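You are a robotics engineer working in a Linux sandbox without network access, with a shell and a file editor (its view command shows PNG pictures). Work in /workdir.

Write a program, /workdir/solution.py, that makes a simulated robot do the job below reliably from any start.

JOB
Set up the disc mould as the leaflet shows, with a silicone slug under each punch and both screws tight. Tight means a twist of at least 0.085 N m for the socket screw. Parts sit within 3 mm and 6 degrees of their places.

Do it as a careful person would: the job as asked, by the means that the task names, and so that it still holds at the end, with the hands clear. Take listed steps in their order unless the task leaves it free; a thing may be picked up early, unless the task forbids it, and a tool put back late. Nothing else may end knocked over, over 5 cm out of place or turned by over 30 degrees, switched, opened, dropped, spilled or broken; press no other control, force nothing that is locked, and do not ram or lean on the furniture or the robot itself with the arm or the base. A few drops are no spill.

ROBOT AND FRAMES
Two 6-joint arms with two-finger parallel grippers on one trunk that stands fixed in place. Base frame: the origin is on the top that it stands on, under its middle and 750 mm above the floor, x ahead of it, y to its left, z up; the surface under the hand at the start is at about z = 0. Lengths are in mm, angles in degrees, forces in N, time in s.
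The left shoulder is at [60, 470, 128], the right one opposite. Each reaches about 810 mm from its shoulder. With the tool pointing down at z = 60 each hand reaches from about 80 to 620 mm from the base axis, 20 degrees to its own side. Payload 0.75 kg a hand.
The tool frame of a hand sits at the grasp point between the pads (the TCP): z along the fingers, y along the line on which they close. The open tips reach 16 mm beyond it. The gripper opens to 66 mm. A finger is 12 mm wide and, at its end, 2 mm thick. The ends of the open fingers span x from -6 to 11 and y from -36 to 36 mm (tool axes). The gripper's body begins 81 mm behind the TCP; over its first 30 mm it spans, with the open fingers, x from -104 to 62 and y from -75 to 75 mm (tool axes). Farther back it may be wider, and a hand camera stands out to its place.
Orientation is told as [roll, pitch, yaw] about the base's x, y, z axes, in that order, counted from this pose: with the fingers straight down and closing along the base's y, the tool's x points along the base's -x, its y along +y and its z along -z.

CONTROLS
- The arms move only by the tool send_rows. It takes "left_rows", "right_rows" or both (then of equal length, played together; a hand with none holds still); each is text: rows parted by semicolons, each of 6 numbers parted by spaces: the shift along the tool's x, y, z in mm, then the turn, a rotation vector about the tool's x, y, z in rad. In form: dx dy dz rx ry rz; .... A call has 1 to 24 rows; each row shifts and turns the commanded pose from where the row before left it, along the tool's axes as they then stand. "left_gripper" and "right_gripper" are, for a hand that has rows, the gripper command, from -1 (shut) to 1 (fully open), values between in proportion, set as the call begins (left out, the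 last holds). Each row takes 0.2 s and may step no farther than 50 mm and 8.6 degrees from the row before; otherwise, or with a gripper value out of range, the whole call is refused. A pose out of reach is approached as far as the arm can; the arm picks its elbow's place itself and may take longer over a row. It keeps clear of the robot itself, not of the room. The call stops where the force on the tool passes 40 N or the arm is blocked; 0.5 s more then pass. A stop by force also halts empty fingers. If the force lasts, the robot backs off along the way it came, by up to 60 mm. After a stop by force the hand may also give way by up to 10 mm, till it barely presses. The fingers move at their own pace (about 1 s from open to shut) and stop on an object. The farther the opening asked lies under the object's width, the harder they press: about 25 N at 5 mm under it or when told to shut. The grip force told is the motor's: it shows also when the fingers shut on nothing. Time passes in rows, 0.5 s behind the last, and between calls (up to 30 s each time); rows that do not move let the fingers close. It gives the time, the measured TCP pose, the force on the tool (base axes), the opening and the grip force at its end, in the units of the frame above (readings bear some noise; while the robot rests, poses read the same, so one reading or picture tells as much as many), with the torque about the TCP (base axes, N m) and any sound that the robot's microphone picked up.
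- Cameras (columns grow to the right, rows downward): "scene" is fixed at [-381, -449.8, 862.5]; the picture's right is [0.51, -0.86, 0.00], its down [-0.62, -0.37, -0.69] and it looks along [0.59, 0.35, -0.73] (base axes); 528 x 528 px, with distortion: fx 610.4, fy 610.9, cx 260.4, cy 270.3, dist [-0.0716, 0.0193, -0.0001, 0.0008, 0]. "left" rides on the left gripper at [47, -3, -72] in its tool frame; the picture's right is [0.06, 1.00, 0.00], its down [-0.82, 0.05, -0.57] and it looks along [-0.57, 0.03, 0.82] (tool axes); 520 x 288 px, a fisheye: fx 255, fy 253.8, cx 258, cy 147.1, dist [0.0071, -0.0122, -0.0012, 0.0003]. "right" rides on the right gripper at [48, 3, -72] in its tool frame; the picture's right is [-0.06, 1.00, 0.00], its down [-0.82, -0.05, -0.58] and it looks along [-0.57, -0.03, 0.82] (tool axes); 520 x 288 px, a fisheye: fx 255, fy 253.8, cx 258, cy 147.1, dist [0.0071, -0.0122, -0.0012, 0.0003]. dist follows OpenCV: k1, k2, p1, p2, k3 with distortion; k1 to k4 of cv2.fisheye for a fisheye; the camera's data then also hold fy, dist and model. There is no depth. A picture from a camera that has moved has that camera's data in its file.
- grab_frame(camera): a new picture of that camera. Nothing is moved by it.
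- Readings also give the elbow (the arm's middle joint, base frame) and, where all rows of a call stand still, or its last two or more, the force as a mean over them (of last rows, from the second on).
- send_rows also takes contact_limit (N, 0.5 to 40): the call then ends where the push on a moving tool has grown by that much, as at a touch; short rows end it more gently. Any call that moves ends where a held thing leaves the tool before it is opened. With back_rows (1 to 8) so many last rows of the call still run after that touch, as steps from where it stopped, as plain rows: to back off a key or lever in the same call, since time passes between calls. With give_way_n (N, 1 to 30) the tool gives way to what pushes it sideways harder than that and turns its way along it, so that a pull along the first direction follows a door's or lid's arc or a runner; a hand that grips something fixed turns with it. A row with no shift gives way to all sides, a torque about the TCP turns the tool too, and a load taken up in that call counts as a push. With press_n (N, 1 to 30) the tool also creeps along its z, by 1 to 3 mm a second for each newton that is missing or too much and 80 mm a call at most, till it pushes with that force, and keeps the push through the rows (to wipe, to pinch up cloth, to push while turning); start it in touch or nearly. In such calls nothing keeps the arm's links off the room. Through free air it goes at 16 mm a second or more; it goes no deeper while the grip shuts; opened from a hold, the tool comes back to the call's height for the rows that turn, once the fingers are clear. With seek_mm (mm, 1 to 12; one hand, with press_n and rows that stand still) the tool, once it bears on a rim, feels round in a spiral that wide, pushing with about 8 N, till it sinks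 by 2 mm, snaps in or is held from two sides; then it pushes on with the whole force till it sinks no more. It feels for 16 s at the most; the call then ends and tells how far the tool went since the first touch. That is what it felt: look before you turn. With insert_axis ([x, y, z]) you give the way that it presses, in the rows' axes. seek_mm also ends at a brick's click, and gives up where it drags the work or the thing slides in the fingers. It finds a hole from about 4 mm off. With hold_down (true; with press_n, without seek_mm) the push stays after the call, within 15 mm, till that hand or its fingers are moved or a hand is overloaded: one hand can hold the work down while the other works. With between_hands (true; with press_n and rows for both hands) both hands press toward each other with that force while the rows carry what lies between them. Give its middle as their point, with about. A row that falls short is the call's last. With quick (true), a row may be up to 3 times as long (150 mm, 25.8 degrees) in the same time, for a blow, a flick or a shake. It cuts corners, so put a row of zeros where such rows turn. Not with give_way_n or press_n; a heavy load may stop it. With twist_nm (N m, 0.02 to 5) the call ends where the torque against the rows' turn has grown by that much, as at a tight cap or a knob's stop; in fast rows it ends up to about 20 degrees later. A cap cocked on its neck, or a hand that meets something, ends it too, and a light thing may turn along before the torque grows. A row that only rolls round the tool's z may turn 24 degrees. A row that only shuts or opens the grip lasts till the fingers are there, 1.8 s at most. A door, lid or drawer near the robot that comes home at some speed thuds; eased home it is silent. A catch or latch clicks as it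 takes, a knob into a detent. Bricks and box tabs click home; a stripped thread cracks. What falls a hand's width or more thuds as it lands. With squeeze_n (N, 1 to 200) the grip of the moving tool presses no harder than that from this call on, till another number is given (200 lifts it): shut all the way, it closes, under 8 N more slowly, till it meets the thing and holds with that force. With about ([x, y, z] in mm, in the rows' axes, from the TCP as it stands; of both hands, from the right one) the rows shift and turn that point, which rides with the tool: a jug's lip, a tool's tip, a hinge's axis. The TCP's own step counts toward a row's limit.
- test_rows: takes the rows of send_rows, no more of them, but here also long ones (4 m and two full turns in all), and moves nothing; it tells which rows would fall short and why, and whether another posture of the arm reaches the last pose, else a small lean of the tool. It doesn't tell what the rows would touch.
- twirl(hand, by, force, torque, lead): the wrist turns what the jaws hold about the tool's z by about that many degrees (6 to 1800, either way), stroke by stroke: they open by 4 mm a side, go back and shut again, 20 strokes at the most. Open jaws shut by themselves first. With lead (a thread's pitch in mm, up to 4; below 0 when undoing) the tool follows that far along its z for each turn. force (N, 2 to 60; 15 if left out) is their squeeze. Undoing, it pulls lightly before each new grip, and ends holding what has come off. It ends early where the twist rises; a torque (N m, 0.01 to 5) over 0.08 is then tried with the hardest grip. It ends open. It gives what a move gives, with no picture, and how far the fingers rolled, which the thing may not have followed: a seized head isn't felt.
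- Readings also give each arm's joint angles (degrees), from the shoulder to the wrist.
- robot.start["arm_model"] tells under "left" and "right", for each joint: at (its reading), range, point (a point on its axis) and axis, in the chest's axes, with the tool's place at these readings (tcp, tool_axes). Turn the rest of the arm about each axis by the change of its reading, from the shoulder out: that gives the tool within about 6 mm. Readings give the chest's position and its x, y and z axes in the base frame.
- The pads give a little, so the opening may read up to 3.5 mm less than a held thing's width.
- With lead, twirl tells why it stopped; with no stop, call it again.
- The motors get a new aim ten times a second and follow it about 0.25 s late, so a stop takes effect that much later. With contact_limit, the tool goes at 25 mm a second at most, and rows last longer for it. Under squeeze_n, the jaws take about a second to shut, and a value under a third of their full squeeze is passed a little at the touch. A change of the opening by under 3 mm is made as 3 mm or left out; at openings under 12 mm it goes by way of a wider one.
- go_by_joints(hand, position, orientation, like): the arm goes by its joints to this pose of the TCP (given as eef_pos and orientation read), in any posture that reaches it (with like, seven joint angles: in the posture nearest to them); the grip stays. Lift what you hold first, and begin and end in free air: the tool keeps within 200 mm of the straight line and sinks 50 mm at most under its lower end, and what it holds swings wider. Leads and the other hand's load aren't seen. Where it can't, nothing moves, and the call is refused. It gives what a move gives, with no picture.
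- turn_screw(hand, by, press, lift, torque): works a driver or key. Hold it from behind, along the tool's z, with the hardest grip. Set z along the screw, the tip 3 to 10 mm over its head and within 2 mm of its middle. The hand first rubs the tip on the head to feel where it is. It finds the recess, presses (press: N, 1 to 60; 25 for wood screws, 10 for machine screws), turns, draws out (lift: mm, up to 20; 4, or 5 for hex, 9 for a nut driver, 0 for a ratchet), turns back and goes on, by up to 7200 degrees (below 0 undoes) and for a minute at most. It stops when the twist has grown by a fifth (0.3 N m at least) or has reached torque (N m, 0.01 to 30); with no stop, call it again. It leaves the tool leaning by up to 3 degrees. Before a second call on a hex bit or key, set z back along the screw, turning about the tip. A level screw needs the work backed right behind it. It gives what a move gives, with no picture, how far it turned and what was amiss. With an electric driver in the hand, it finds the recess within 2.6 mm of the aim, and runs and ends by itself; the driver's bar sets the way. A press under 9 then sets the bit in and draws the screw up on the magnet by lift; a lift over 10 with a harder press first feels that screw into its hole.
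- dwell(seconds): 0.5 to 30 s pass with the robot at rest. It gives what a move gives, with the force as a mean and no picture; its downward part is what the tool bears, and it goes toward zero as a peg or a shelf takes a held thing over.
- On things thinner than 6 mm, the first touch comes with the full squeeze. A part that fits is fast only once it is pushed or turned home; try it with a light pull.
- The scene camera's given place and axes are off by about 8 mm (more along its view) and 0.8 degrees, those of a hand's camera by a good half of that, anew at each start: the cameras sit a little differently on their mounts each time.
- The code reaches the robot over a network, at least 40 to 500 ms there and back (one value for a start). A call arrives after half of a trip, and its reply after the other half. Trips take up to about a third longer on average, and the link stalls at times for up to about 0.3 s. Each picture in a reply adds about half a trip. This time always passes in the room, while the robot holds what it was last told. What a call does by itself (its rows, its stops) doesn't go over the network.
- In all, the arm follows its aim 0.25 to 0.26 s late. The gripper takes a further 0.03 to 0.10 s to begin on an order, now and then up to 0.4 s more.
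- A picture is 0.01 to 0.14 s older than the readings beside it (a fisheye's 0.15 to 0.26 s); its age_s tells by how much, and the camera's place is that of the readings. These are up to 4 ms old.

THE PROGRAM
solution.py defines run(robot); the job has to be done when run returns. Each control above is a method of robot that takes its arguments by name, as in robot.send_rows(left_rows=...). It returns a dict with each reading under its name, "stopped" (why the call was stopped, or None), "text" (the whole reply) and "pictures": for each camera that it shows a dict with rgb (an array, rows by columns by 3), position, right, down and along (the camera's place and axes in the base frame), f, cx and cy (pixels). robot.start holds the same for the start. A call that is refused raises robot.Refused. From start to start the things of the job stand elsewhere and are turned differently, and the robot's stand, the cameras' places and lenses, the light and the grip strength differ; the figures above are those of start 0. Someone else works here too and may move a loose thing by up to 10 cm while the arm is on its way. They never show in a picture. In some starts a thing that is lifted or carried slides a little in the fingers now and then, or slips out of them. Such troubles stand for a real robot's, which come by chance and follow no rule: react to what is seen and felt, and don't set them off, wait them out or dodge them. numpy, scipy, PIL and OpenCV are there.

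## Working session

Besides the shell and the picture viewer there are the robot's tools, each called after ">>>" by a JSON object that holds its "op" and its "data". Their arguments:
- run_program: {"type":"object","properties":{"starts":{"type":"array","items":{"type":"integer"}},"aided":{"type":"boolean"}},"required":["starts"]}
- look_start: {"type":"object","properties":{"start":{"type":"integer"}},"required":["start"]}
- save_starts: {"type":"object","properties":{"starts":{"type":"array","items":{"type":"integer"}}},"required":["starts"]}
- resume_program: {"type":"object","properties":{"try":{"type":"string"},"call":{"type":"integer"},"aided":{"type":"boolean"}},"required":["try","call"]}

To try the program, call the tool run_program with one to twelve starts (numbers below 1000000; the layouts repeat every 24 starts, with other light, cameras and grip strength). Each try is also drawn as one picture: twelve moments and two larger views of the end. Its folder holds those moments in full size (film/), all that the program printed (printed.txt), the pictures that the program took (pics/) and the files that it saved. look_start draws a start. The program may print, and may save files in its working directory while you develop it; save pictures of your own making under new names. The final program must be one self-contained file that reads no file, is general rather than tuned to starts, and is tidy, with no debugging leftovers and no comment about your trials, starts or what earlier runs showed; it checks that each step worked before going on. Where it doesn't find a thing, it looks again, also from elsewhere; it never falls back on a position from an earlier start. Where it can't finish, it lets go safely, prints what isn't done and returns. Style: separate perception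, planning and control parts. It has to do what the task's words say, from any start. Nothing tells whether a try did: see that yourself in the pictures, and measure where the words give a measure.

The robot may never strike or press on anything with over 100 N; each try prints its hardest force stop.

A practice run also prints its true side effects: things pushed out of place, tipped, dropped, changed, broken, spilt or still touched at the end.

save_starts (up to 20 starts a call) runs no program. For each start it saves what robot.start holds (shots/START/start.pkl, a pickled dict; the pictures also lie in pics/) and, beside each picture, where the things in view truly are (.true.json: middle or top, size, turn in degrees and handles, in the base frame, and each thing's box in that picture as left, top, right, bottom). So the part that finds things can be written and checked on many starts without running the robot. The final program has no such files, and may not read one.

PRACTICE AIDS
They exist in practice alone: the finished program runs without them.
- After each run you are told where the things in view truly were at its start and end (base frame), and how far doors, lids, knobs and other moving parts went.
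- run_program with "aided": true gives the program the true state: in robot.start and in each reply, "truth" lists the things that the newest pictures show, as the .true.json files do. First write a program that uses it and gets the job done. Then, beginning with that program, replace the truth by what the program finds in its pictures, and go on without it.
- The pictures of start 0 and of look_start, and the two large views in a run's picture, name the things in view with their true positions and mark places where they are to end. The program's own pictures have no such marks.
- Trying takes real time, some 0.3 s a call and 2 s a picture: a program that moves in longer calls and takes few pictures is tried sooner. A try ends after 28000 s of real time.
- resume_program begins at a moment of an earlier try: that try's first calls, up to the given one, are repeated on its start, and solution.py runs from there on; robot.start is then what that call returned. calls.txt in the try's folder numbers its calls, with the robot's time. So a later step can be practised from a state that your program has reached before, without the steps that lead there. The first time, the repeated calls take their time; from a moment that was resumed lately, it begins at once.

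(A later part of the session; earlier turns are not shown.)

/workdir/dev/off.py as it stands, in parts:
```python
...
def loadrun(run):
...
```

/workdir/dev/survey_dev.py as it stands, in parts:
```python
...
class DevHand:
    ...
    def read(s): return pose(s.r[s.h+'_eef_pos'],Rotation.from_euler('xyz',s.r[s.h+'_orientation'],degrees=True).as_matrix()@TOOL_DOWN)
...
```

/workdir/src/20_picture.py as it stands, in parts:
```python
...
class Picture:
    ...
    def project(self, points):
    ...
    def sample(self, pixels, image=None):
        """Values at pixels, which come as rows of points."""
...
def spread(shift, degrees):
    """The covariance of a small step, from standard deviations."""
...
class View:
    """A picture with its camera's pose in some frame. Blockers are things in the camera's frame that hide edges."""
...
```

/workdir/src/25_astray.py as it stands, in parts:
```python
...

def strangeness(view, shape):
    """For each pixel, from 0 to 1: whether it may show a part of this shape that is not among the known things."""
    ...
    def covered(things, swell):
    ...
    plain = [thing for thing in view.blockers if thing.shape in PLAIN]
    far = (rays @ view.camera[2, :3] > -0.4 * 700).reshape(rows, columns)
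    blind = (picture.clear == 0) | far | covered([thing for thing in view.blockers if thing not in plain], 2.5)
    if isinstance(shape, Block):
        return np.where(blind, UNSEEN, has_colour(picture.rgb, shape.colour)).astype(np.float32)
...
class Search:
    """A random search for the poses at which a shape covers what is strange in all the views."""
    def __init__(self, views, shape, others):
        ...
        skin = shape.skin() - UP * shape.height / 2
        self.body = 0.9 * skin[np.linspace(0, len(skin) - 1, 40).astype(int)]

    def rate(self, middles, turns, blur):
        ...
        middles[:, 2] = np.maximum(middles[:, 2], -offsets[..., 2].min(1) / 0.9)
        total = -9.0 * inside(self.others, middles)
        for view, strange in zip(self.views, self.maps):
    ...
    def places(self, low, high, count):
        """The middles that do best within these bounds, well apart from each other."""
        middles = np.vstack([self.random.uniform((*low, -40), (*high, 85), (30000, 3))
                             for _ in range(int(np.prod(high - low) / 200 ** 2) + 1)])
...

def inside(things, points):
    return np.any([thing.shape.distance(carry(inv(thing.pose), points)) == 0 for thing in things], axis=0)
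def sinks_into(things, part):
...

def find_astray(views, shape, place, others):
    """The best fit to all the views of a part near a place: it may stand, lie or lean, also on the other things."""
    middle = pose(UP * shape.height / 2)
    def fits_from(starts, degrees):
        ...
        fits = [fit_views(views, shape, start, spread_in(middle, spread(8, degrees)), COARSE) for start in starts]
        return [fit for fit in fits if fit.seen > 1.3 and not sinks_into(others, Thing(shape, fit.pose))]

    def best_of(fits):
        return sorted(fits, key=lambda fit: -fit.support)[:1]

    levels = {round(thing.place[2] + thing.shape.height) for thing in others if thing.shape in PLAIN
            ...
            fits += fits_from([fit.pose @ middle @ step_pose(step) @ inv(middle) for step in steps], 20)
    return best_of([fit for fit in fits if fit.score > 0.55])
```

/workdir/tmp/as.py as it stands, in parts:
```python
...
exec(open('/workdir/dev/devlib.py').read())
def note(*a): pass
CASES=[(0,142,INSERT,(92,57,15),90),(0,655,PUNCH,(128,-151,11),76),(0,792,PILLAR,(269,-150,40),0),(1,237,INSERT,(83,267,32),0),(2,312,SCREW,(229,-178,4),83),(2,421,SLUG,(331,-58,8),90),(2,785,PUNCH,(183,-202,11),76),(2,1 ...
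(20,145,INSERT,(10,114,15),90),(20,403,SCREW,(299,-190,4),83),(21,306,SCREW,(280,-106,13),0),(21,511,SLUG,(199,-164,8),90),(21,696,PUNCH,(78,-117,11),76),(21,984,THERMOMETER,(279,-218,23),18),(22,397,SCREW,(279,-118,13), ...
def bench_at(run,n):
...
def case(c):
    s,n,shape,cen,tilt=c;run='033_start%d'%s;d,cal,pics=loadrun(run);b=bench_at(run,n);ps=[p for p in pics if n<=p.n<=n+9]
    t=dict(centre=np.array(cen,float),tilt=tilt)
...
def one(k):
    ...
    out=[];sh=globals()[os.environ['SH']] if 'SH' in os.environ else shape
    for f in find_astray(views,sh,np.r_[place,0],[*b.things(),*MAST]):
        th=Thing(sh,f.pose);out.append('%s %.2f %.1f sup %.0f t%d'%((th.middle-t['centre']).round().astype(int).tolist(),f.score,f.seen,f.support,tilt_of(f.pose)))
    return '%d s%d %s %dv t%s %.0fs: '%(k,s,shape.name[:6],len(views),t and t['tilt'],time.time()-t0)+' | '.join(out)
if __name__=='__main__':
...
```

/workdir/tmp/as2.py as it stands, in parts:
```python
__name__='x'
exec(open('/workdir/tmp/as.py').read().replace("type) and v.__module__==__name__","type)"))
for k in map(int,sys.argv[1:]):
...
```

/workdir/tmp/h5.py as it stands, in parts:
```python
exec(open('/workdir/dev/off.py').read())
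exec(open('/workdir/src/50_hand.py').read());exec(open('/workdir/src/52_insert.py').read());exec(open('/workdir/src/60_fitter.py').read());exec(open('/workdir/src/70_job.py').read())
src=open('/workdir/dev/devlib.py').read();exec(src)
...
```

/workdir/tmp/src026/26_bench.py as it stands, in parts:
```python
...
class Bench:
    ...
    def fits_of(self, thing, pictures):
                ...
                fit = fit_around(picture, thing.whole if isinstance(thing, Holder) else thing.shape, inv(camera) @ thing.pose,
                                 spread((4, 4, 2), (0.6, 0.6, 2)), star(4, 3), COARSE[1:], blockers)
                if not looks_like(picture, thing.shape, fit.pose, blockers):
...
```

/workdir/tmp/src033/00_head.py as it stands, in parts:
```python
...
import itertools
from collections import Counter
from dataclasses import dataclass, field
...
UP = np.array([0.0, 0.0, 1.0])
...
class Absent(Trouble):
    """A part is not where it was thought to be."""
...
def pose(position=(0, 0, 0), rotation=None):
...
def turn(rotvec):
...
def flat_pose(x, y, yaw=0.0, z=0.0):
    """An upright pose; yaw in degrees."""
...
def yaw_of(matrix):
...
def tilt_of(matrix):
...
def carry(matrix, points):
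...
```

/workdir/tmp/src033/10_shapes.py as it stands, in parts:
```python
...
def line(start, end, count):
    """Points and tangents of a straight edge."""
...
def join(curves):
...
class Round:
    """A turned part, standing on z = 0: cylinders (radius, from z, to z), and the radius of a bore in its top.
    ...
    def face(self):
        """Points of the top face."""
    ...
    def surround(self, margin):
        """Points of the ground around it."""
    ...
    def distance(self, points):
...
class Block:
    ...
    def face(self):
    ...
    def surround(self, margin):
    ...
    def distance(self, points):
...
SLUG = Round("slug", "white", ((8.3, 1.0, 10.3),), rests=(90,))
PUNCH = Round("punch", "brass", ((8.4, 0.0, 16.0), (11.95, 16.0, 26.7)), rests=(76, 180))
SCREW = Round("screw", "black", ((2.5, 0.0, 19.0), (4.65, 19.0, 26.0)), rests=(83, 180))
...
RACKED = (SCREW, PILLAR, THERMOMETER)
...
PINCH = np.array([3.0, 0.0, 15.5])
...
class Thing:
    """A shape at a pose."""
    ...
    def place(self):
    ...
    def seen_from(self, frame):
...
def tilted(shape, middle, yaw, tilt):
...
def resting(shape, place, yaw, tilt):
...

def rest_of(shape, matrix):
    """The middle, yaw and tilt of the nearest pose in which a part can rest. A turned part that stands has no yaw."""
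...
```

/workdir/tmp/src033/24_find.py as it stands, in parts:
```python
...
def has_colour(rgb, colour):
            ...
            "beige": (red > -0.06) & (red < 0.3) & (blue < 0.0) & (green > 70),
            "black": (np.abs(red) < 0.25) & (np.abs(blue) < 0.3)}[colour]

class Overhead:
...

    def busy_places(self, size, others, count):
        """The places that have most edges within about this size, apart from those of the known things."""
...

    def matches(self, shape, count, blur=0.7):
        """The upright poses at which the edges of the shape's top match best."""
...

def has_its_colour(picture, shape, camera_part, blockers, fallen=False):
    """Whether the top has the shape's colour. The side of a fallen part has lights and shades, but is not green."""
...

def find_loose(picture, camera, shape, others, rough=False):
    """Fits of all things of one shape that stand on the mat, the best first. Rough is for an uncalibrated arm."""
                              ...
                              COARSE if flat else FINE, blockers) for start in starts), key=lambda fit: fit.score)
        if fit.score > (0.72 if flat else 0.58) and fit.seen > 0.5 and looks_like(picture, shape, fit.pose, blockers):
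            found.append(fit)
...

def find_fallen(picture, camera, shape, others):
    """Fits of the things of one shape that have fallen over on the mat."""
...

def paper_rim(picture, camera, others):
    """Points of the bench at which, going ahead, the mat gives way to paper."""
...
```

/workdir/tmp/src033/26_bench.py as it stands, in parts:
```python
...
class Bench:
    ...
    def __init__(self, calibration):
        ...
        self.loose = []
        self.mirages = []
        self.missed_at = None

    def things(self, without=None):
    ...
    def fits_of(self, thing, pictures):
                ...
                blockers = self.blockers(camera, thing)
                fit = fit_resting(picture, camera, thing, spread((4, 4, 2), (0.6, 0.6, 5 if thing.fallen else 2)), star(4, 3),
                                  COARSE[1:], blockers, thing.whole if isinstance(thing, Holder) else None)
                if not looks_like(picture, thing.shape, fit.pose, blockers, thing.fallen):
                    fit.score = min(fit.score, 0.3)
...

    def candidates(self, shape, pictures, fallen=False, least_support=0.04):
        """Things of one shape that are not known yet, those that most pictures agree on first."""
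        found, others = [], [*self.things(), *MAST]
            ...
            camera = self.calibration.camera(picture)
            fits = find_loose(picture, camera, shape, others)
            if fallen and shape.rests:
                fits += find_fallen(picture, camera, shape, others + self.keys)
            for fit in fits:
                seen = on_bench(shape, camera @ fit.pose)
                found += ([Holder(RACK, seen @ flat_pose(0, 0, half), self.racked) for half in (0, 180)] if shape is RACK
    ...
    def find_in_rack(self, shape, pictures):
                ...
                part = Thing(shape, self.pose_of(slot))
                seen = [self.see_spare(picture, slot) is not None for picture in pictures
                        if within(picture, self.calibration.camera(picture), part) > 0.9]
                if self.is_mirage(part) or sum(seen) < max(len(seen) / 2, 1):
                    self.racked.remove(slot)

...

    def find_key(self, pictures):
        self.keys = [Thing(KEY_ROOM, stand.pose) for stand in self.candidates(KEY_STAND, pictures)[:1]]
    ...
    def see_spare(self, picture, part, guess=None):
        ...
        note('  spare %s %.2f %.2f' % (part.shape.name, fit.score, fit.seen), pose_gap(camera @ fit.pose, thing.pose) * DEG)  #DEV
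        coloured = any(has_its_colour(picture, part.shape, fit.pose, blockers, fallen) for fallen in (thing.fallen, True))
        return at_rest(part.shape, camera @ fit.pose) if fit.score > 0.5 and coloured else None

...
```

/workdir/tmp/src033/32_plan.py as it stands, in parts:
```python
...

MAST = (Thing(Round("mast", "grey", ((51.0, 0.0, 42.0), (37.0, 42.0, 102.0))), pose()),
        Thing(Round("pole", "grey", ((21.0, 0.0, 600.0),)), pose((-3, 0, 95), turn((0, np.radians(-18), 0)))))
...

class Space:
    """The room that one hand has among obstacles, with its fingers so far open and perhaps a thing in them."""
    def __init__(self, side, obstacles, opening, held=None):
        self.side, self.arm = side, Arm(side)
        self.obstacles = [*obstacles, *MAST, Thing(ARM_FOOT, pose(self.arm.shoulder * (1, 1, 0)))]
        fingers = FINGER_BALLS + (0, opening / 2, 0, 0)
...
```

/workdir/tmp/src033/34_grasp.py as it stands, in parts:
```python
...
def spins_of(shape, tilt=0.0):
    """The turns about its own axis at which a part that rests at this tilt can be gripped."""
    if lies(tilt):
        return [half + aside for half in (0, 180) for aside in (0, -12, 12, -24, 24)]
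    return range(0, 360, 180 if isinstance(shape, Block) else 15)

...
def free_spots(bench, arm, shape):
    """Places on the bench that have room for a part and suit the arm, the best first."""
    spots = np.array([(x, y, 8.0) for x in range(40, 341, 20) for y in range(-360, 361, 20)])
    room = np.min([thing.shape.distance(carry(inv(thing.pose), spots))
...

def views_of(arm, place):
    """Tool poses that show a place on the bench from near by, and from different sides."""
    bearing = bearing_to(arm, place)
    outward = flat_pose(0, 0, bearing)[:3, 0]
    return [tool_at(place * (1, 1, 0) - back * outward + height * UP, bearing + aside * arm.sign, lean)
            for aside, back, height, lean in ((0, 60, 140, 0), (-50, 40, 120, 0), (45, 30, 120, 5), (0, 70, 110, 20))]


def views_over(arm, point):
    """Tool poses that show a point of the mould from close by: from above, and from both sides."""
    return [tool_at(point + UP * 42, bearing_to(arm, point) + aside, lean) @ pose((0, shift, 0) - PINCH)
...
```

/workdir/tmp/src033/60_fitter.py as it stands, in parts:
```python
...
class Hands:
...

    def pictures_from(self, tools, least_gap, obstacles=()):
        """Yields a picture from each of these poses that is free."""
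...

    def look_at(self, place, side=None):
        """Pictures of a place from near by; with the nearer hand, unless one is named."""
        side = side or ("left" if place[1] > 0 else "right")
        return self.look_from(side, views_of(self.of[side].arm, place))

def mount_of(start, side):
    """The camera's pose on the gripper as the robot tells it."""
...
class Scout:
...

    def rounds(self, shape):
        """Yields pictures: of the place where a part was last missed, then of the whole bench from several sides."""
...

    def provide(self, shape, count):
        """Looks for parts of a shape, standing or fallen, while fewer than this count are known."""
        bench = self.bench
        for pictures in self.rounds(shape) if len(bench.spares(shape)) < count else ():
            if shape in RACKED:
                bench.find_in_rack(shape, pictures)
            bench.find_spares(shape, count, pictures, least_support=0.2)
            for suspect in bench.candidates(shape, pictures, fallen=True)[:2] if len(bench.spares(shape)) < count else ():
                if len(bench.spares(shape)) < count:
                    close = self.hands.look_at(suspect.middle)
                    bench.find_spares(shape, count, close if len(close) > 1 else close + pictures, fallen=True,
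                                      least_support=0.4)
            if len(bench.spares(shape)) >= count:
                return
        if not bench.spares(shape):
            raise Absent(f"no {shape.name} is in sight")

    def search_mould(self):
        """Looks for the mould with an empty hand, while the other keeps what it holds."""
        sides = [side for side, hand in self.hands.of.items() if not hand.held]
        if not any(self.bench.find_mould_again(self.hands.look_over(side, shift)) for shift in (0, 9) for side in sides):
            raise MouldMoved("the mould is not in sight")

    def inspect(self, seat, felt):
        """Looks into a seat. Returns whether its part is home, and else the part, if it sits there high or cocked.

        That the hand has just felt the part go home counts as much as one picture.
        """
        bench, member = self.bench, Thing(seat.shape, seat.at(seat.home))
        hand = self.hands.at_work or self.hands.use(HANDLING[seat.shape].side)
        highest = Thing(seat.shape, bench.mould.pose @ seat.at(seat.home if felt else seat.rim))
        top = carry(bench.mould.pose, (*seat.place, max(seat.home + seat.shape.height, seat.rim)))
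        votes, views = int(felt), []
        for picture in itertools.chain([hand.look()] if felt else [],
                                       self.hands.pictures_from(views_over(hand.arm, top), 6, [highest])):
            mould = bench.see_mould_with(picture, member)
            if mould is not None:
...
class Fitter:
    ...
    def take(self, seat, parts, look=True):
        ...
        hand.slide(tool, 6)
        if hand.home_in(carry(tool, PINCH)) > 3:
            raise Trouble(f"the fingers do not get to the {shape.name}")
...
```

```bash
cd /workdir && python - <<'E'
def sub(p,*pairs):
    s=open(p).read()
    for a,b in pairs:
        assert s.count(a)==1,(p,a,s.count(a))
        s=s.replace(a,b)
    open(p,'w').write(s)
def cut(p,a,b,new=''):
    s=open(p).read();i=s.index(a);j=s.index(b,i) if b else len(s);open(p,'w').write(s[:i]+new+s[j:])
# shapes
cut('src/10_shapes.py','def rest_of(',None,'''def nearest_rest(shape, matrix):
    return min((0, *shape.rests), key=lambda rest: abs(rest - tilt_of(matrix)))


def yaw_at(shape, matrix, tilt):
    """The way in which a part points at this tilt. A turned part that stands has no yaw."""
    if isinstance(shape, Block):
        return yaw_of(matrix)
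    return np.degrees(np.arctan2(matrix[1, 2], matrix[0, 2])) if tilt % 180 else 0.0


def is_propped(shape, matrix):
    """Whether a part could not rest at this tilt on a level."""
    return abs(nearest_rest(shape, matrix) - tilt_of(matrix)) > 10


def at_rest(shape, matrix):
    """The pose with its tilt set right, unless the part is propped."""
    propped = is_propped(shape, matrix)
    if propped and isinstance(shape, Block):
        return matrix
    tilt = tilt_of(matrix) if propped else nearest_rest(shape, matrix)
    return tilted(shape, Thing(shape, matrix).middle, yaw_at(shape, matrix, tilt), tilt)


def on_bench(shape, matrix):
    """The nearest pose in which a part rests on the bench."""
    tilt = nearest_rest(shape, matrix)
    return resting(shape, Thing(shape, matrix).middle, yaw_at(shape, matrix, tilt), tilt)


MAST = (Thing(Round("mast", "grey", ((51.0, 0.0, 42.0), (37.0, 42.0, 102.0))), pose()),
        Thing(Round("pole", "grey", ((21.0, 0.0, 600.0),)), pose((-3, 0, 95), turn((0, np.radians(-18), 0)))))
ARM_FOOT = Round("arm's foot", "black", ((108.0, 0.0, 72.0), (50.0, 72.0, 150.0)))
ARM_FEET = {"left": Thing(ARM_FOOT, pose((60, 470, 0))), "right": Thing(ARM_FOOT, pose((60, -470, 0)))}
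''')
cut('src/32_plan.py','MAST = (Thing','class Space','\n')
sub('src/32_plan.py',('Thing(ARM_FOOT, pose(self.arm.shoulder * (1, 1, 0)))]','ARM_FEET[side]]'))
cut('src/24_find.py','    def busy_places(','    def matches(')
cut('src/24_find.py','def has_its_colour(','def find_loose(','''def has_its_colour(picture, shape, camera_part, blockers):
    return (colour_share(picture, carry(camera_part, shape.face()), shape.colour, blockers) or 0) > 0.5


def is_not_mat(picture, shape, camera_part, blockers):
    """The test for a part that is seen from the side, where it has lights and shades."""
    mat = colour_share(picture, carry(camera_part, line(UP, UP * (shape.height - 1), 16)[0]), "mat", blockers)
    return mat is not None and mat < 0.5


def looks_like(picture, shape, camera_part, blockers):
    """Whether a thing's top has its colour, with the mat around it."""
    around = colour_share(picture, carry(camera_part, shape.surround(9)), "mat or its sheen",
                          [*blockers, Thing(shape, camera_part)])
    return has_its_colour(picture, shape, camera_part, blockers) and (around is None or around > 0.5)


''')
cut('src/24_find.py','def find_fallen(','def paper_rim(')
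sub('src/25_astray.py',
('''    far = (rays @ view.camera[2, :3] > -0.4 * 700).reshape(rows, columns)
    blind = (picture.clear == 0) | far | covered([thing for thing in view.blockers if thing not in plain], 2.5)
''','''    blind = (picture.clear * mat_region(picture) == 0) | covered([t for t in view.blockers if t not in plain], 2.5)
'''),
('''def strangeness(''','''def mat_region(picture):
    """The pixels within the outline of the mat."""
    mat = cv2.erode((has_colour(picture.rgb, "mat") * picture.clear).astype(np.uint8), np.ones((11, 11)))
    return cv2.fillConvexPoly(mat, cv2.convexHull(cv2.findNonZero(mat)), 1) if mat.any() else mat


def strangeness('''),
("np.linspace(0, len(skin) - 1, 40)","np.linspace(0, len(skin) - 1, 30)"),
("(*high, 85), (30000, 3))","(*high, 85), (20000, 3))"),
('''    def best_of(fits):
        return sorted(fits, key=lambda fit: -fit.support)[:1]
''','''    def best_of(fits):
        return sorted(fits, key=lambda fit: -fit.support * (0.7 if is_propped(shape, fit.pose) else 1))[:1]
'''),
('''    return best_of([fit for fit in fits if fit.score > 0.55])''','''    for fit in best_of([fit for fit in fits if fit.score > 0.58]):
        ends_alike = isinstance(shape, Round) and len(shape.steps) == 1
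        flip = middle @ pose(rotation=turn((np.pi * (ends_alike and tilt_of(fit.pose) > 100), 0, 0))) @ inv(middle)
        part = Thing(shape, at_rest(shape, fit.pose @ flip))
        low = Thing(shape, on_bench(shape, part.pose))
        return low if not is_propped(shape, part.pose) and norm(low.middle - part.middle) < 4 else part
    return None'''),
('''    """The best fit to all the views of a part near a place: it may stand, lie or lean, also on the other things."""''',
'''    """The part near a place that fits all the views best, or None. It may stand, lie or lean, also on other things."""'''))
sub('src/26_bench.py',
('''spread((4, 4, 2), (0.6, 0.6, 5 if thing.fallen else 2))''','''spread((4, 4, 2), (0.6, 0.6, 2))'''),
("fit.pose, blockers, thing.fallen):","fit.pose, blockers):"),
("def candidates(self, shape, pictures, fallen=False, least_support=0.04):","def candidates(self, shape, pictures, least_support=0.04):"),
('''"""Things of one shape that are not known yet, those that most pictures agree on first."""''','''"""Unknown things of one shape that stand on the mat, those that most pictures agree on first."""'''),
('''            fits = find_loose(picture, camera, shape, others)
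            if fallen and shape.rests:
                fits += find_fallen(picture, camera, shape, others + self.keys)
            for fit in fits:
''','''            for fit in find_loose(picture, camera, shape, others):
'''),
('''                seen = [self.see_spare(picture, slot) is not None for picture in pictures
                        if within(picture, self.calibration.camera(picture), part) > 0.9]
                if self.is_mirage(part) or sum(seen) < max(len(seen) / 2, 1):
''','''                seen = [self.see_spare(picture, slot) is not None for picture in pictures
                        if within(picture, self.calibration.camera(picture), part) > 0.9]
                if self.is_mirage(part) or sum(seen) <= len(seen) / 2:
'''),
('''    def find_key(self''','''    def views(self, pictures, more):
        """Pictures as views of the base frame, in which the known things and some more are blockers."""
        cameras = [self.calibration.camera(picture) for picture in pictures]
        return [View(picture, camera, self.blockers(camera) + [thing.seen_from(camera) for thing in more])
                for picture, camera in zip(pictures, cameras)]

    def suspects(self, shape, pictures):
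        """Places at which a part of this shape may have come to rest, those that were searched least often first."""
        more = [*self.keys, *ARM_FEET.values()]
        views = self.views(pictures, more)
        middle = np.mean([view.camera[:2, 3] for view in views], axis=0)
        places = [thing.middle for thing in self.candidates(shape, pictures, 0.2)]
        places += Search(views, shape, [*self.things(), *MAST, *more]).places(
            np.maximum(middle - 330, BENCH_LOW), np.minimum(middle + 330, BENCH_HIGH), 8)
        note('suspects', shape.name, np.round(places).tolist())  #DEV
        return sorted(places, key=lambda place: sum(norm((place - old)[:2]) < 45 for old in self.searched[shape]))

    def find_near(self, shape, place, pictures):
        """Looks for an unknown part of this shape, in any pose, in close pictures of a place."""
        self.searched[shape].append(place)
        keys = self.keys if shape is SCREW else []
        part = len(pictures) > 1 and find_astray(self.views(pictures, keys), shape, place, [*self.things(), *MAST, *keys])
        note('near', shape.name, place.round(), len(pictures), part and (part.middle, round(tilt_of(part.pose))))  #DEV
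        if part and not self.is_mirage(part):
            self.loose.append(part)

    def find_key(self'''),
('''        self.mirages = []
''','''        self.mirages = []
        self.searched = defaultdict(list)
'''),
('''        coloured = any(has_its_colour(picture, part.shape, fit.pose, blockers, fallen) for fallen in (thing.fallen, True))
''','''        coloured = any(test(picture, part.shape, fit.pose, blockers) for test in (has_its_colour, is_not_mat))
'''))
sub('src/00_head.py',("import Counter","import Counter, defaultdict"))
cut('src/34_grasp.py','def views_of(','def views_over(','''def views_of(arm, place):
    """Yields, for one side after another, tool poses that show a place on the bench from near by."""
    for aside in (0, -55, 50, -110, 100, 25, -25):
        heading = bearing_to(arm, place) + aside * arm.sign
        ahead = flat_pose(0, 0, heading)[:3, 0]
        yield [tool_at(place * (1, 1, 0) - back * ahead + height * UP, heading, lean)
               for back, height, lean in ((45, 125, 0), (15, 125, -12), (75, 120, 16), (-15, 135, -24), (40, 175, 0))]


''')
sub('src/34_grasp.py',("for y in range(-360, 361, 20)])","for y in range(-360, 361, 20) if np.hypot(x, y) > 140])"))
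cut('src/60_fitter.py','        side = side or ("left" if','def mount_of','''        hand = self.open_hand(side or ("left" if place[1] > 0 else "right"))
        free = (next(iter(self.free(tools, 22)), None) for tools in views_of(hand.arm, place))
        return list(self.pictures_from([tool for tool in free if tool is not None][:4]))


''')
cut('src/60_fitter.py','    def pictures_from(','    def look_at(','''    def free(self, tools, least_gap, obstacles=()):
        """Those of these poses at which the hand at work has room."""
        return [tool for tool, gap in zip(tools, self.space(obstacles).postures(tools)[1]) if gap > least_gap]

    def pictures_from(self, tools, obstacles=()):
        for tool in tools:
            self.travel(tool, obstacles)
            yield self.at_work.look()

    def open_hand(self, side):
        """The hand of this side, with its fingers out of its camera's way."""
        hand = self.use(side)
        if hand.opening < WIDEST_OPENING - 6:
            self.travel(hand.arm.tool(NEAR_VIEW + WAIST * np.clip(hand.joints[0], 20, 90)))
            hand.set_opening(WIDEST_OPENING)
        return hand

    def look_over(self, side, shift=0.0):
        """Pictures of all the bench that one hand can see."""
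        arm = self.open_hand(side).arm
        return list(self.pictures_from(self.free([arm.tool(joints + WAIST * shift) for joints in SURVEY[side]], 22)))

''')
cut('src/60_fitter.py','    def rounds(','    def search_mould(','''    def provide(self, shape, count):
        """Looks for parts of a shape while fewer than this count are known: where one was last missed, then all over."""
        bench, (first, second) = self.bench, sides_for(shape)

        def lacking():
            return len(bench.spares(shape)) < count

        def examine(place):
            pictures = self.hands.look_at(place)
            if shape in RACKED:
                bench.find_in_rack(shape, pictures)
            if lacking():
                bench.find_near(shape, place, pictures)

        missed_at, bench.missed_at = bench.missed_at, None
        if lacking() and missed_at is not None:
            examine(missed_at)
        for side, shift in ((first, 0), (second, 0), (first, 9)):
            if not lacking():
                return
            pictures = self.hands.look_over(side, shift)
            if shape in RACKED:
                bench.find_in_rack(shape, pictures)
            else:
                bench.find_spares(shape, count, pictures, least_support=0.2)
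            for suspect in bench.suspects(shape, pictures)[:2] if lacking() and pictures else ():
                if lacking():
                    examine(suspect)
        if not bench.spares(shape):
            raise Absent(f"no {shape.name} is in sight")

''')
sub('src/60_fitter.py',
('''        hand = self.hands.at_work or self.hands.use(HANDLING[seat.shape].side)
''',''),
('''        for picture in itertools.chain([hand.look()] if felt else [],
                                       self.hands.pictures_from(views_over(hand.arm, top), 6, [highest])):
''','''        for picture in itertools.chain([self.hands.at_work.look()] if felt else [], self.pictures_over(top, highest)):
'''),
('''    def inspect(self''','''    def pictures_over(self, point, obstacle):
        """Yields close pictures of a point of the mould, by the hand at work if that has room there."""
        hands = self.hands
        for side in sorted(SIDES, key=lambda side: hands.of[side] is not hands.at_work):
            tools = hands.free(views_over(hands.use(side).arm, point), 6, [obstacle])
            yield from hands.pictures_from(tools, [obstacle])
            if len(tools) > 1:
                return

    def inspect(self'''),
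("        if hand.home_in(carry(tool, PINCH)) > 3:","        if all(hand.home_in(carry(tool, PINCH)) > tolerance for tolerance in (3.0, 3.5)):"))
E
sed -i 's/    S=Search.*//' tmp/as.py && python - <<'E'
s=open('/workdir/tmp/as.py').read()
a=s.index("    for f in find_astray");b=s.index("    return '%d s%d")
s=s[:a]+'''    b.searched=defaultdict(list);k0=len(b.loose);b.find_near(sh,np.r_[place,0],[v.picture for v in views])
    for th in b.loose[k0:]: out.append('%s t%d'%((th.middle-t['centre']).round().astype(int).tolist(),tilt_of(th.pose)))
'''+s[b:]
open('/workdir/tmp/as.py','w').write(s)
E
OMP_NUM_THREADS=1 OPENBLAS_NUM_THREADS=1 timeout 560 python tmp/as.py | sed 's/ [0-9]v / /' | paste - -
```

```text
0 s0 insert t90 19s: [0, -1, 0] t90	1 s0 punch t76 12s: [-2, -1, 0] t76
2 s0 pillar t0 13s: [-4, -2, 0] t0	3 s1 insert t0 10s: [6, 0, 1] t0
4 s2 screw t83 16s: [0, 0, 0] t83	5 s2 slug t90 13s: [-9, 1, 0] t90
6 s2 punch t76 17s: [-9, 2, 0] t76	7 s2 pillar t0 17s: [-10, 2, 0] t0
8 s17 insert t49 23s: [9, -26, -4] t0	9 s18 insert t0 23s: [0, 1, 0] t0
10 s18 pillar t0 6s: 	11 s19 screw t55 12s: 
12 s19 punch t76 13s: [7, 4, 0] t76	13 s19 pillar t0 14s: [8, 4, 0] t0
14 s20 insert t90 23s: [-3, 1, 0] t90	15 s20 screw t83 12s: 
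16 s21 screw t0 17s: [3, 2, 0] t0	17 s21 slug t90 9s: [2, 1, 0] t90
18 s21 punch t76 17s: [3, 0, 0] t76	19 s21 thermo t18 17s: 
20 s22 screw t0 15s: [-6, 0, 0] t0	21 s22 slug t0 15s: [-6, 0, -1] t0
22 s22 pillar t0 18s: [-5, 0, -1] t0	23 s22 press  t55 11s: [-5, -1, -1] t55
24 s23 punch t76 15s: [-1, 0, 0] t76	25 s23 pillar t0 14s: [0, 1, 0] t0
```

```bash
cd /workdir && cat > tmp/as3.py <<'E'
__name__='x'
exec(open('/workdir/tmp/as.py').read().replace("type) and v.__module__==__name__","type)"))
for k in map(int,sys.argv[1:]):
    s,n,shape,b,views,t=case(CASES[k]);d,cal,pics=loadrun('033_start%d'%s);side=views[0].picture.side
    ps=[p for p in pics if n<p.n<n+70 and p.side==side and abs(p.joints[1]+8)*abs(p.joints[1]-6)<40 and abs(p.joints[3])<2 and p.joints[4]>95][:8]
    b.searched=defaultdict(list);t0=time.time();P=b.suspects(shape,ps)
    print(k,shape.name,len(ps),'%.0fs'%(time.time()-t0),t['centre'],[p.round().astype(int).tolist() for p in P],flush=True)
E
(OMP_NUM_THREADS=1 python tmp/as3.py 3 7 10 12 13 &  OMP_NUM_THREADS=1 python tmp/as3.py 15 19 22 23 11; wait); for sh in SCREW SLUG; do SH=$sh OMP_NUM_THREADS=1 timeout 200 python tmp/as.py 0 1 2 7 12 13 18 19 22 24 | sed 's/ [0-9]v / /' | paste - - - - -; done
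```

```text
3 insert 8 10s [ 83. 267.  32.] [[89, 268, 18], [453, 531, 16], [155, 413, 15], [201, 501, 14], [122, 380, 19], [170, 483, 19], [444, 494, 14], [402, 77, 12]]
15 screw 8 9s [ 299. -190.    4.] [[286, -184, 11], [262, -391, 28], [216, -124, 5], [295, -330, 5], [300, -218, 32], [9, -205, 5], [28, -46, 5], [119, -223, 8]]
7 pillar 8 10s [ 274. -261.   66.] [[268, -266, 39], [292, -369, 39], [282, -319, 39], [249, -235, 33], [136, -131, 37], [-77, -52, 6], [-119, -11, 6], [-52, 31, 6]]
19 thermometer 8 10s [ 279. -218.   23.] [[298, -239, 27], [293, -203, 35], [290, -301, 27], [219, -56, 34], [504, -109, 7], [-110, 46, 8], [483, -177, 8], [-76, -48, 8]]
22 pillar 8 11s [ 322. -197.   66.] [[337, -188, 40], [309, -200, 43], [313, -289, 36], [331, -231, 11], [317, -365, 44], [343, -190, 15], [-119, -12, 6], [-52, 30, 6], [-77, -53, 6]]
23 press plate 8 13s [130.  -6.  24.] [[130, -4, 24], [143, 46, 26], [101, -71, 14], [170, 3, 43], [96, -18, 32], [108, 25, 76], [51, -5, 11], [126, -41, 38]]
11 screw 8 9s [141. -10.  49.] [[282, -276, 40], [308, -394, 27], [169, -425, 7], [272, -227, 27], [296, -343, 27], [174, -502, 11], [337, -417, 13], [45, -47, 5]]
0 s0 insert t90 18s: 	1 s0 punch t76 12s: [-1, 3, 1] t40	2 s0 pillar t0 13s: [1, 2, 30] t37	7 s2 pillar t0 15s: [31, -105, -33] t83	12 s19 punch t76 10s: [-3, 0, 10] t37
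13 s19 pillar t0 10s: 	18 s21 punch t76 16s: [0, 0, 8] t53	19 s21 thermo t18 15s: 	22 s22 pillar t0 16s: 	24 s23 punch t76 20s: [-2, 1, 8] t83
0 s0 insert t90 16s: [-61, -155, 31] t28	1 s0 punch t76 10s: [-3, 2, -3] t90	2 s0 pillar t0 11s: [9, 43, -18] t69	7 s2 pillar t0 14s: 	12 s19 punch t76 10s: [1, 2, 1] t51
13 s19 pillar t0 11s: [-83, 112, -48] t90	18 s21 punch t76 14s: [9, -1, 6] t90	19 s21 thermo t18 14s: [23, 12, 6] t58	22 s22 pillar t0 15s: 	24 s23 punch t76 11s: [1, -7, 8] t90
```

```bash
cd /workdir && python - <<'E'
s=open('/workdir/src/25_astray.py').read()
s=s.replace("        ends_alike =","        note('astray %.2f %.1f %.0f' % (fit.score, fit.seen, fit.support), [np.median(v.picture.sample(v.picture.project(carry(inv(v.camera) @ fit.pose, line(UP, UP * (shape.height - 1), 16)[0]))[None])[0], axis=0).round().astype(int).tolist() for v in views])  #DEV\n        ends_alike =")
open('/workdir/src/25_astray.py','w').write(s)
s=open('/workdir/tmp/as.py').read()
s=s.replace("def note(*a): pass","NT=[]\ndef note(*a):\n    if a[0].startswith('astray'): NT.append(' '.join(map(str,a))[7:].replace(', ',','))").replace("' | '.join(out)","' | '.join(out)+' '+(NT.pop() if NT else '')")
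open('/workdir/tmp/as.py','w').write(s)
E
export OMP_NUM_THREADS=1; python tmp/as.py 4 16 20 5 17 21 1 12 18; SH=SCREW python tmp/as.py 1 2 7 12 18 24; SH=SLUG python tmp/as.py 0 1 2 12 13 18 19 24
```

```text
4 s2 screw 4v t83 16s: [0, 0, 0] t83 0.80 4.0 89 [[10,9,8],[23,21,19],[10,9,8],[18,16,15]]
16 s21 screw 4v t0 16s: [3, 2, 0] t0 0.72 4.0 57 [[29,29,28],[24,25,23],[22,23,22],[26,26,24]]
20 s22 screw 4v t0 15s: [-6, 0, 0] t0 0.71 4.0 57 [[26,29,30],[25,31,32],[25,29,29],[28,30,32]]
5 s2 slug 4v t90 14s: [-9, 1, 0] t90 0.77 4.0 73 [[202,190,176],[198,186,172],[239,225,209],[90,87,79]]
17 s21 slug 4v t90 9s: [2, 1, 0] t90 0.75 4.0 67 [[246,248,241],[245,244,231],[226,224,213],[206,204,191]]
21 s22 slug 4v t0 14s: [-6, 0, -1] t0 0.81 2.0 40 [[47,47,43],[231,232,231],[233,237,236],[55,56,52]]
1 s0 punch 3v t76 12s: [-2, -1, 0] t76 0.72 2.0 56 [[254,243,143],[255,254,202],[76,111,107]]
12 s19 punch 3v t76 13s: [7, 4, 0] t76 0.62 2.2 43 [[201,156,64],[124,93,36],[99,73,24]]
18 s21 punch 4v t76 17s: [3, 0, 0] t76 0.67 4.0 101 [[186,144,56],[164,115,43],[185,137,51],[175,126,45]]
1 s0 punch 3v t76 12s: [-1, 3, 1] t40 0.59 2.0 16 [[255,255,241],[255,254,172],[79,113,109]]
2 s0 pillar 3v t0 13s: [1, 2, 30] t37 0.64 3.0 24 [[255,255,255],[208,211,214],[168,166,166]]
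7 s2 pillar 4v t0 15s: [31, -105, -33] t83 0.61 1.5 18 [[174,156,126],[154,136,106],[149,136,108],[142,129,103]]
12 s19 punch 3v t76 11s: [-3, 0, 10] t37 0.58 2.3 17 [[161,119,42],[156,116,46],[64,89,75]]
18 s21 punch 4v t76 17s: [0, 0, 8] t53 0.63 4.0 41 [[233,223,119],[205,154,59],[242,203,84],[214,166,66]]
24 s23 punch 4v t76 20s: [-2, 1, 8] t83 0.63 4.0 42 [[255,254,192],[255,254,214],[250,215,93],[255,250,168]]
0 s0 insert 4v t90 15s: [-61, -155, 31] t28 0.67 3.0 38 [[123,123,106],[121,122,106],[75,76,69],[169,170,153]]
1 s0 punch 3v t76 10s: [-3, 2, -3] t90 0.60 2.0 17 [[254,244,158],[255,254,204],[77,112,108]]
2 s0 pillar 3v t0 11s: [9, 43, -18] t69 0.59 1.4 11 [[22,39,39],[39,40,39],[24,31,33]]
12 s19 punch 3v t76 11s: [1, 2, 1] t51 0.66 2.3 26 [[171,128,47],[125,95,35],[191,140,62]]
13 s19 pillar 4v t0 10s: [-83, 112, -48] t90 0.75 2.0 34 [[104,122,113],[148,110,44],[173,128,51],[105,124,116]]
18 s21 punch 4v t76 14s: [9, -1, 6] t90 0.66 4.0 47 [[197,153,58],[174,124,45],[193,142,54],[189,134,49]]
19 s21 thermo 4v t18 15s: [23, 12, 6] t58 0.62 2.7 26 [[255,253,248],[243,244,228],[27,27,22],[245,240,218]]
24 s23 punch 4v t76 11s: [1, -7, 8] t90 0.65 4.0 46 [[194,140,52],[224,170,66],[166,119,44],[190,138,50]]
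```

```bash
cd /workdir && cat > tmp/ed.py <<'E'
def sub(p,*pairs):
    s=open(p).read()
    for a,b in pairs:
        assert s.count(a)==1,(p,a,s.count(a))
        s=s.replace(a,b)
    open(p,'w').write(s)
def cut(p,a,b,new=''):
    s=open(p).read();i=s.index(a);j=s.index(b,i) if b else len(s);open(p,'w').write(s[:i]+new+s[j:])
E
python - <<'E'
exec(open('/workdir/tmp/ed.py').read())
sub('src/24_find.py',('''            "black": (np''','''            "dark": neutral & (green < 60),
            "black": (np'''),
('''def is_not_mat(picture, shape, camera_part, blockers):
    """The test for a part that is seen from the side, where it has lights and shades."""
    mat = colour_share(picture, carry(camera_part, line(UP, UP * (shape.height - 1), 16)[0]), "mat", blockers)
''','''def axis_of(shape):
    return line(UP, UP * (shape.height - 1), 16)[0]


def is_not_mat(picture, shape, camera_part, blockers):
    """The test for a part that is seen from the side, where it has lights and shades."""
    mat = colour_share(picture, carry(camera_part, axis_of(shape)), "mat", blockers)
'''))
cut('src/25_astray.py',"        note('astray","        ends_alike","        note('astray %.2f %.1f %.0f' % (fit.score, fit.seen, fit.support))  #DEV\n")
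sub('src/25_astray.py',('''def find_astray(''','''def has_body_colour(views, part):
    """Whether a small part has its colour all along. Steel mirrors what is around it, and is not tested."""
    colour = {SCREW: "dark", SLUG: "white", PUNCH: "brass"}.get(part.shape)
    shares = [colour_share(view.picture, carry(inv(view.camera) @ part.pose, axis_of(part.shape)), colour, view.blockers)
              for view in views if colour]
    return not colour or np.mean([share for share in shares if share is not None] or [0]) > 0.5


def find_astray('''),
('''        return [fit for fit in fits if fit.seen > 1.3 and not sinks_into(others, Thing(shape, fit.pose))]''',
'''        return [fit for fit in fits if fit.seen > 1.3 and has_body_colour(views, Thing(shape, fit.pose))
                and not sinks_into(others, Thing(shape, fit.pose))]'''))
E
export OMP_NUM_THREADS=1; f(){ python tmp/as.py $@ | sed 's/ [0-9]v / /' | paste - - -; }; f 4 16 20 5 17 21 1 12 18 6 24; for sh in SCREW SLUG PILLAR INSERT THERMOMETER; do echo $sh; SH=$sh f 0 4 12 17 19 20 ; done
```

```text
4 s2 screw t83 17s: [0, 0, 0] t83 0.80 4.0 89	16 s21 screw t0 17s: [3, 2, 0] t0 0.72 4.0 57	20 s22 screw t0 16s: [-6, 0, 0] t0 0.71 4.0 57
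5 s2 slug t90 15s: [-9, 1, 0] t90 0.77 4.0 73	17 s21 slug t90 9s: [2, 1, 0] t90 0.75 4.0 67	21 s22 slug t0 15s: [-6, 0, -1] t0 0.81 2.0 40
1 s0 punch t76 11s: [-2, -1, 0] t76 0.72 2.0 56	12 s19 punch t76 12s: [7, 4, 0] t76 0.62 2.2 43	18 s21 punch t76 16s: [3, 0, 0] t76 0.67 4.0 101
6 s2 punch t76 17s: [-9, 2, 0] t76 0.75 2.0 76	24 s23 punch t76 15s: [-1, 0, 0] t76 0.71 4.0 109	
SCREW
0 s0 insert t90 16s:  	4 s2 screw t83 16s: [0, 0, 0] t83 0.80 4.0 89	12 s19 punch t76 9s:  
17 s21 slug t90 10s:  	19 s21 thermo t18 13s:  	20 s22 screw t0 14s: [-6, 0, 0] t0 0.71 4.0 57
SLUG
0 s0 insert t90 15s: [-61, -155, 31] t28 0.67 3.0 38	4 s2 screw t83 13s:  	12 s19 punch t76 10s:  
17 s21 slug t90 9s: [2, 1, 0] t90 0.75 4.0 67	19 s21 thermo t18 14s: [23, 12, 6] t58 0.62 2.7 26	20 s22 screw t0 12s:  
PILLAR
0 s0 insert t90 15s: [-57, -186, 11] t59 0.68 3.0 65	4 s2 screw t83 17s:  	12 s19 punch t76 12s:  
17 s21 slug t90 13s:  	19 s21 thermo t18 15s:  	20 s22 screw t0 15s:  
INSERT
0 s0 insert t90 18s: [0, -1, 0] t90 0.67 3.8 102	4 s2 screw t83 21s:  	12 s19 punch t76 14s:  
17 s21 slug t90 11s:  	19 s21 thermo t18 17s:  	20 s22 screw t0 17s:  
THERMOMETER
0 s0 insert t90 15s:  	4 s2 screw t83 18s:  	12 s19 punch t76 12s:  
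17 s21 slug t90 14s:  	19 s21 thermo t18 16s:  	20 s22 screw t0 16s:  
```

```bash
cd /workdir && python - <<'E'
exec(open('/workdir/tmp/ed.py').read())
cut('src/25_astray.py','def inside(','def has_body_colour(','''def gaps_to(things, points):
    return np.min([thing.shape.distance(carry(inv(thing.pose), points)) for thing in things], axis=0)


def settled(shape, matrix, others):
    """The part at this pose, set right; None if it could not stay so, as it floats or lies inside other things."""
    middle = UP * shape.height / 2
    if isinstance(shape, Round) and len(shape.steps) == 1 and tilt_of(matrix) > 100:
        matrix = matrix @ pose(2 * middle, turn((np.pi, 0, 0)))
    part, low, skin = Thing(shape, at_rest(shape, matrix)), Thing(shape, on_bench(shape, matrix)), shape.skin() - middle
    core = carry(matrix, middle + skin - np.clip(skin, -4, 4))
    if core[:, 2].min() < -1 or gaps_to(others, core).min() == 0:
        return None
    if not is_propped(shape, matrix) and norm(low.middle - part.middle) < 4:
        return low
    return part if gaps_to(others, carry(matrix, middle + skin)).min() < 7 else None


''')
cut('src/25_astray.py',"    for fit in best_of([fit for fit in fits if fit.score > 0.58]):",None,'''    fits = best_of([fit for fit in fits if fit.score > 0.58])
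    note('astray', ['%.2f %.1f %.0f' % (fit.score, fit.seen, fit.support) for fit in fits])  #DEV
    return settled(shape, fits[0].pose, others) if fits else None
''')
sub('src/25_astray.py',("and not sinks_into(others, Thing(shape, fit.pose))]","and settled(shape, fit.pose, others)]"),
("total = -9.0 * inside(self.others, middles)","total = -9.0 * (gaps_to(self.others, middles) == 0)"))
E
export OMP_NUM_THREADS=1; f(){ python tmp/as.py $@ | sed 's/ [0-9]v / /; s/ \[.[0-9.]* [0-9.]* [0-9]*.\]//' | paste - - -; }; f; for sh in SLUG PILLAR; do SH=$sh f 0 1; done
```

```text
0 s0 insert t90 18s: [0, -1, 0] t90	1 s0 punch t76 11s: [-2, -1, 0] t76	2 s0 pillar t0 13s: [-4, -2, 0] t0
3 s1 insert t0 9s: [6, 0, 1] t0	4 s2 screw t83 16s: [0, 0, 0] t83	5 s2 slug t90 14s: [-9, 1, 0] t90
6 s2 punch t76 17s: [-9, 2, 0] t76	7 s2 pillar t0 16s: [-10, 2, 0] t0	8 s17 insert t49 22s: [9, -26, -4] t0
9 s18 insert t0 22s: [0, 1, 0] t0	10 s18 pillar t0 5s:  []	11 s19 screw t55 11s:  []
12 s19 punch t76 13s: [7, 4, 0] t76	13 s19 pillar t0 13s: [8, 4, 0] t0	14 s20 insert t90 21s: [-3, 1, 0] t90
15 s20 screw t83 11s:  []	16 s21 screw t0 16s: [3, 2, 0] t0	17 s21 slug t90 10s: [2, 1, 0] t90
18 s21 punch t76 16s: [3, 0, 0] t76	19 s21 thermo t18 16s:  []	20 s22 screw t0 14s: [-6, 0, 0] t0
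21 s22 slug t0 14s: [-6, 0, -1] t0	22 s22 pillar t0 17s: [-5, 0, -1] t0	23 s22 press  t55 11s: [-5, -1, -1] t55
24 s23 punch t76 15s: [-1, 0, 0] t76	25 s23 pillar t0 13s: [0, 1, 0] t0	
0 s0 insert t90 15s:  []	1 s0 punch t76 9s:  []	
0 s0 insert t90 15s:  []	1 s0 punch t76 10s:  []	
```

```bash
cd /workdir && python - <<'E'
exec(open('/workdir/tmp/ed.py').read())
sub('src/34_grasp.py',('''    if lies(tilt):
        return [half + aside for half in (0, 180) for aside in (0, -12, 12, -24, 24)]
    return range(0, 360, 180 if isinstance(shape, Block) else 15)''','''    if isinstance(shape, Block):
        return 0, 180
    return [half + aside for half in (0, 180) for aside in (0, -12, 12, -24, 24)] if lies(tilt) else range(0, 360, 15)'''))
E
cat tmp/smoke.py; ./build.sh dev/e20.py && timeout 560 python tmp/smoke.py 031_start14 420 | tail -15 | cut -c1-200
```

```text
# kinematic mock: runs solution.py against the logged pictures of a run. usage: smoke.py RUN [max calls]
import sys,os,pickle,time,numpy as np
src=open('/workdir/solution.py').read();import types;M=types.ModuleType('solution');sys.modules['solution']=M;exec(compile(src,'solution.py','exec'),M.__dict__)
d=pickle.load(open('/workdir/runs/%s/log.pkl'%sys.argv[1],'rb'));MAX=int(sys.argv[2]) if len(sys.argv)>2 else 10**9
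os.makedirs('/tmp/smoke',exist_ok=True);os.chdir('/tmp/smoke')
ARM={h:M.Arm(h) for h in M.SIDES};P=[e for e in d['log'] if e['kind']=='pic']
for e in P: e['j']=ARM[e['h']].joints(M.read_pose(e['r'],e['h']))
class Done(BaseException): pass
class R:
    class Refused(Exception): pass
    def __init__(s): s.start=d['start'];s.r={k:v for k,v in s.start.items() if k!='pictures'};s.cmd={h:M.read_pose(s.r,h) for h in M.SIDES};s.n=0
    def hand(s,h):
        f=sys._getframe()
        while f and not isinstance(f.f_locals.get('self'),M.Hand): f=f.f_back
        return f.f_locals['self']
    def step(s):
        f=sys._getframe()
        while f and 'step' not in f.f_locals or (f and not isinstance(f.f_locals['step'],M.Step)): f=f.f_back
        return M.leaflet_steps().index(f.f_locals['step']) if f else 99
    def reply(s,h):
        s.n+=1
        if s.n>MAX: raise Done
        H=s.hand(h);j=ARM[h].joints(s.cmd[h]);q=j-(ARM[h].joints(H.command_for(j))-j);T=ARM[h].tool(q);s.r=dict(s.r,stopped=None)
        s.r[h+'_eef_pos']=T[:3,3].tolist();s.r[h+'_orientation']=M.Rotation.from_matrix(T[:3,:3]@M.TOOL_DOWN).as_euler('xyz',degrees=True).tolist();return s.r
    def send_rows(s,**k):
        h='left' if 'left_rows' in k else 'right'
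        for row in k[h+'_rows'].split(';'):
            v=np.array(row.split(),float);assert np.linalg.norm(v[:3])<=50*(1+2*k.get('quick',0)) and np.linalg.norm(v[3:])<=.1501*(1+2*k.get('quick',0)),v
            s.cmd[h]=s.cmd[h]@M.step_pose(v)
        r=s.reply(h)
        if h+'_gripper' in k:
            g=k[h+'_gripper'];f=sys._getframe()
            while f and f.f_code.co_name not in('take','stroke'): f=f.f_back
            r[h+'_finger_gap']=33*(g+1) if g>-1 else (f.f_locals.get('width',9)-.7 if f else 0);r[h+'_gripper_force']=30*(g==-1)
        if 'twist_nm' in k: r['stopped']='the torque grew'
        return r
    def go_by_joints(s,hand,position,orientation,like):
        s.cmd[hand]=M.read_pose({hand+'_eef_pos':position,hand+'_orientation':orientation},hand);return s.reply(hand)
    def grab_frame(s,camera):
        j=ARM[camera].joints(M.read_pose(s.r,camera));k=s.step();s.n+=1
        e=min((e for e in P if e['h']==camera),key=lambda e:np.abs(e['j']-j).sum()+3*abs(int(e['tag'].split()[0] or 0)-k)+abs(e['r'][camera+'_finger_gap']-s.r[camera+'_finger_gap']))
        if np.abs(e['j']-j).max()<4:
            for f in('_eef_pos','_orientation'): s.hand(camera).reply[camera+f]=e['r'][camera+f]
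        return dict(pictures={camera:e['pic']},truth=e['truth'])
t0=time.time();r=R()
try: M.run(r)
except Done: pass
print('calls',r.n,'%.0f s'%(time.time()-t0))
if os.path.exists('notes.txt'): os.system('grep -E "==|TROUBLE|Error" notes.txt | cut -c1-110 | tail -25')
2788 solution.py
   0 == survey the bench 
  82 == set in the insert at (24.0, 0.0) 
 117 == set in the insert at (-12.0, 0.0) 
 151 == set in the insert at (-48.0, 0.0) 
 186 == set in the retainer plate at (-12.0, 0.0) 
 225 == set in the screw at (-80.0, -13.0) 
 259 == start the screw at (-80.0, -13.0) 
 265 TROUBLE MouldMoved the mould is not where it was
 265 == start the screw at (-80.0, -13.0) recover
 369 TROUBLE MouldMoved the mould is not in sight
 369 == start the screw at (-80.0, -13.0) recover
6 the mould is not where it was
6 the mould is not in sight
calls 421 113 s
```

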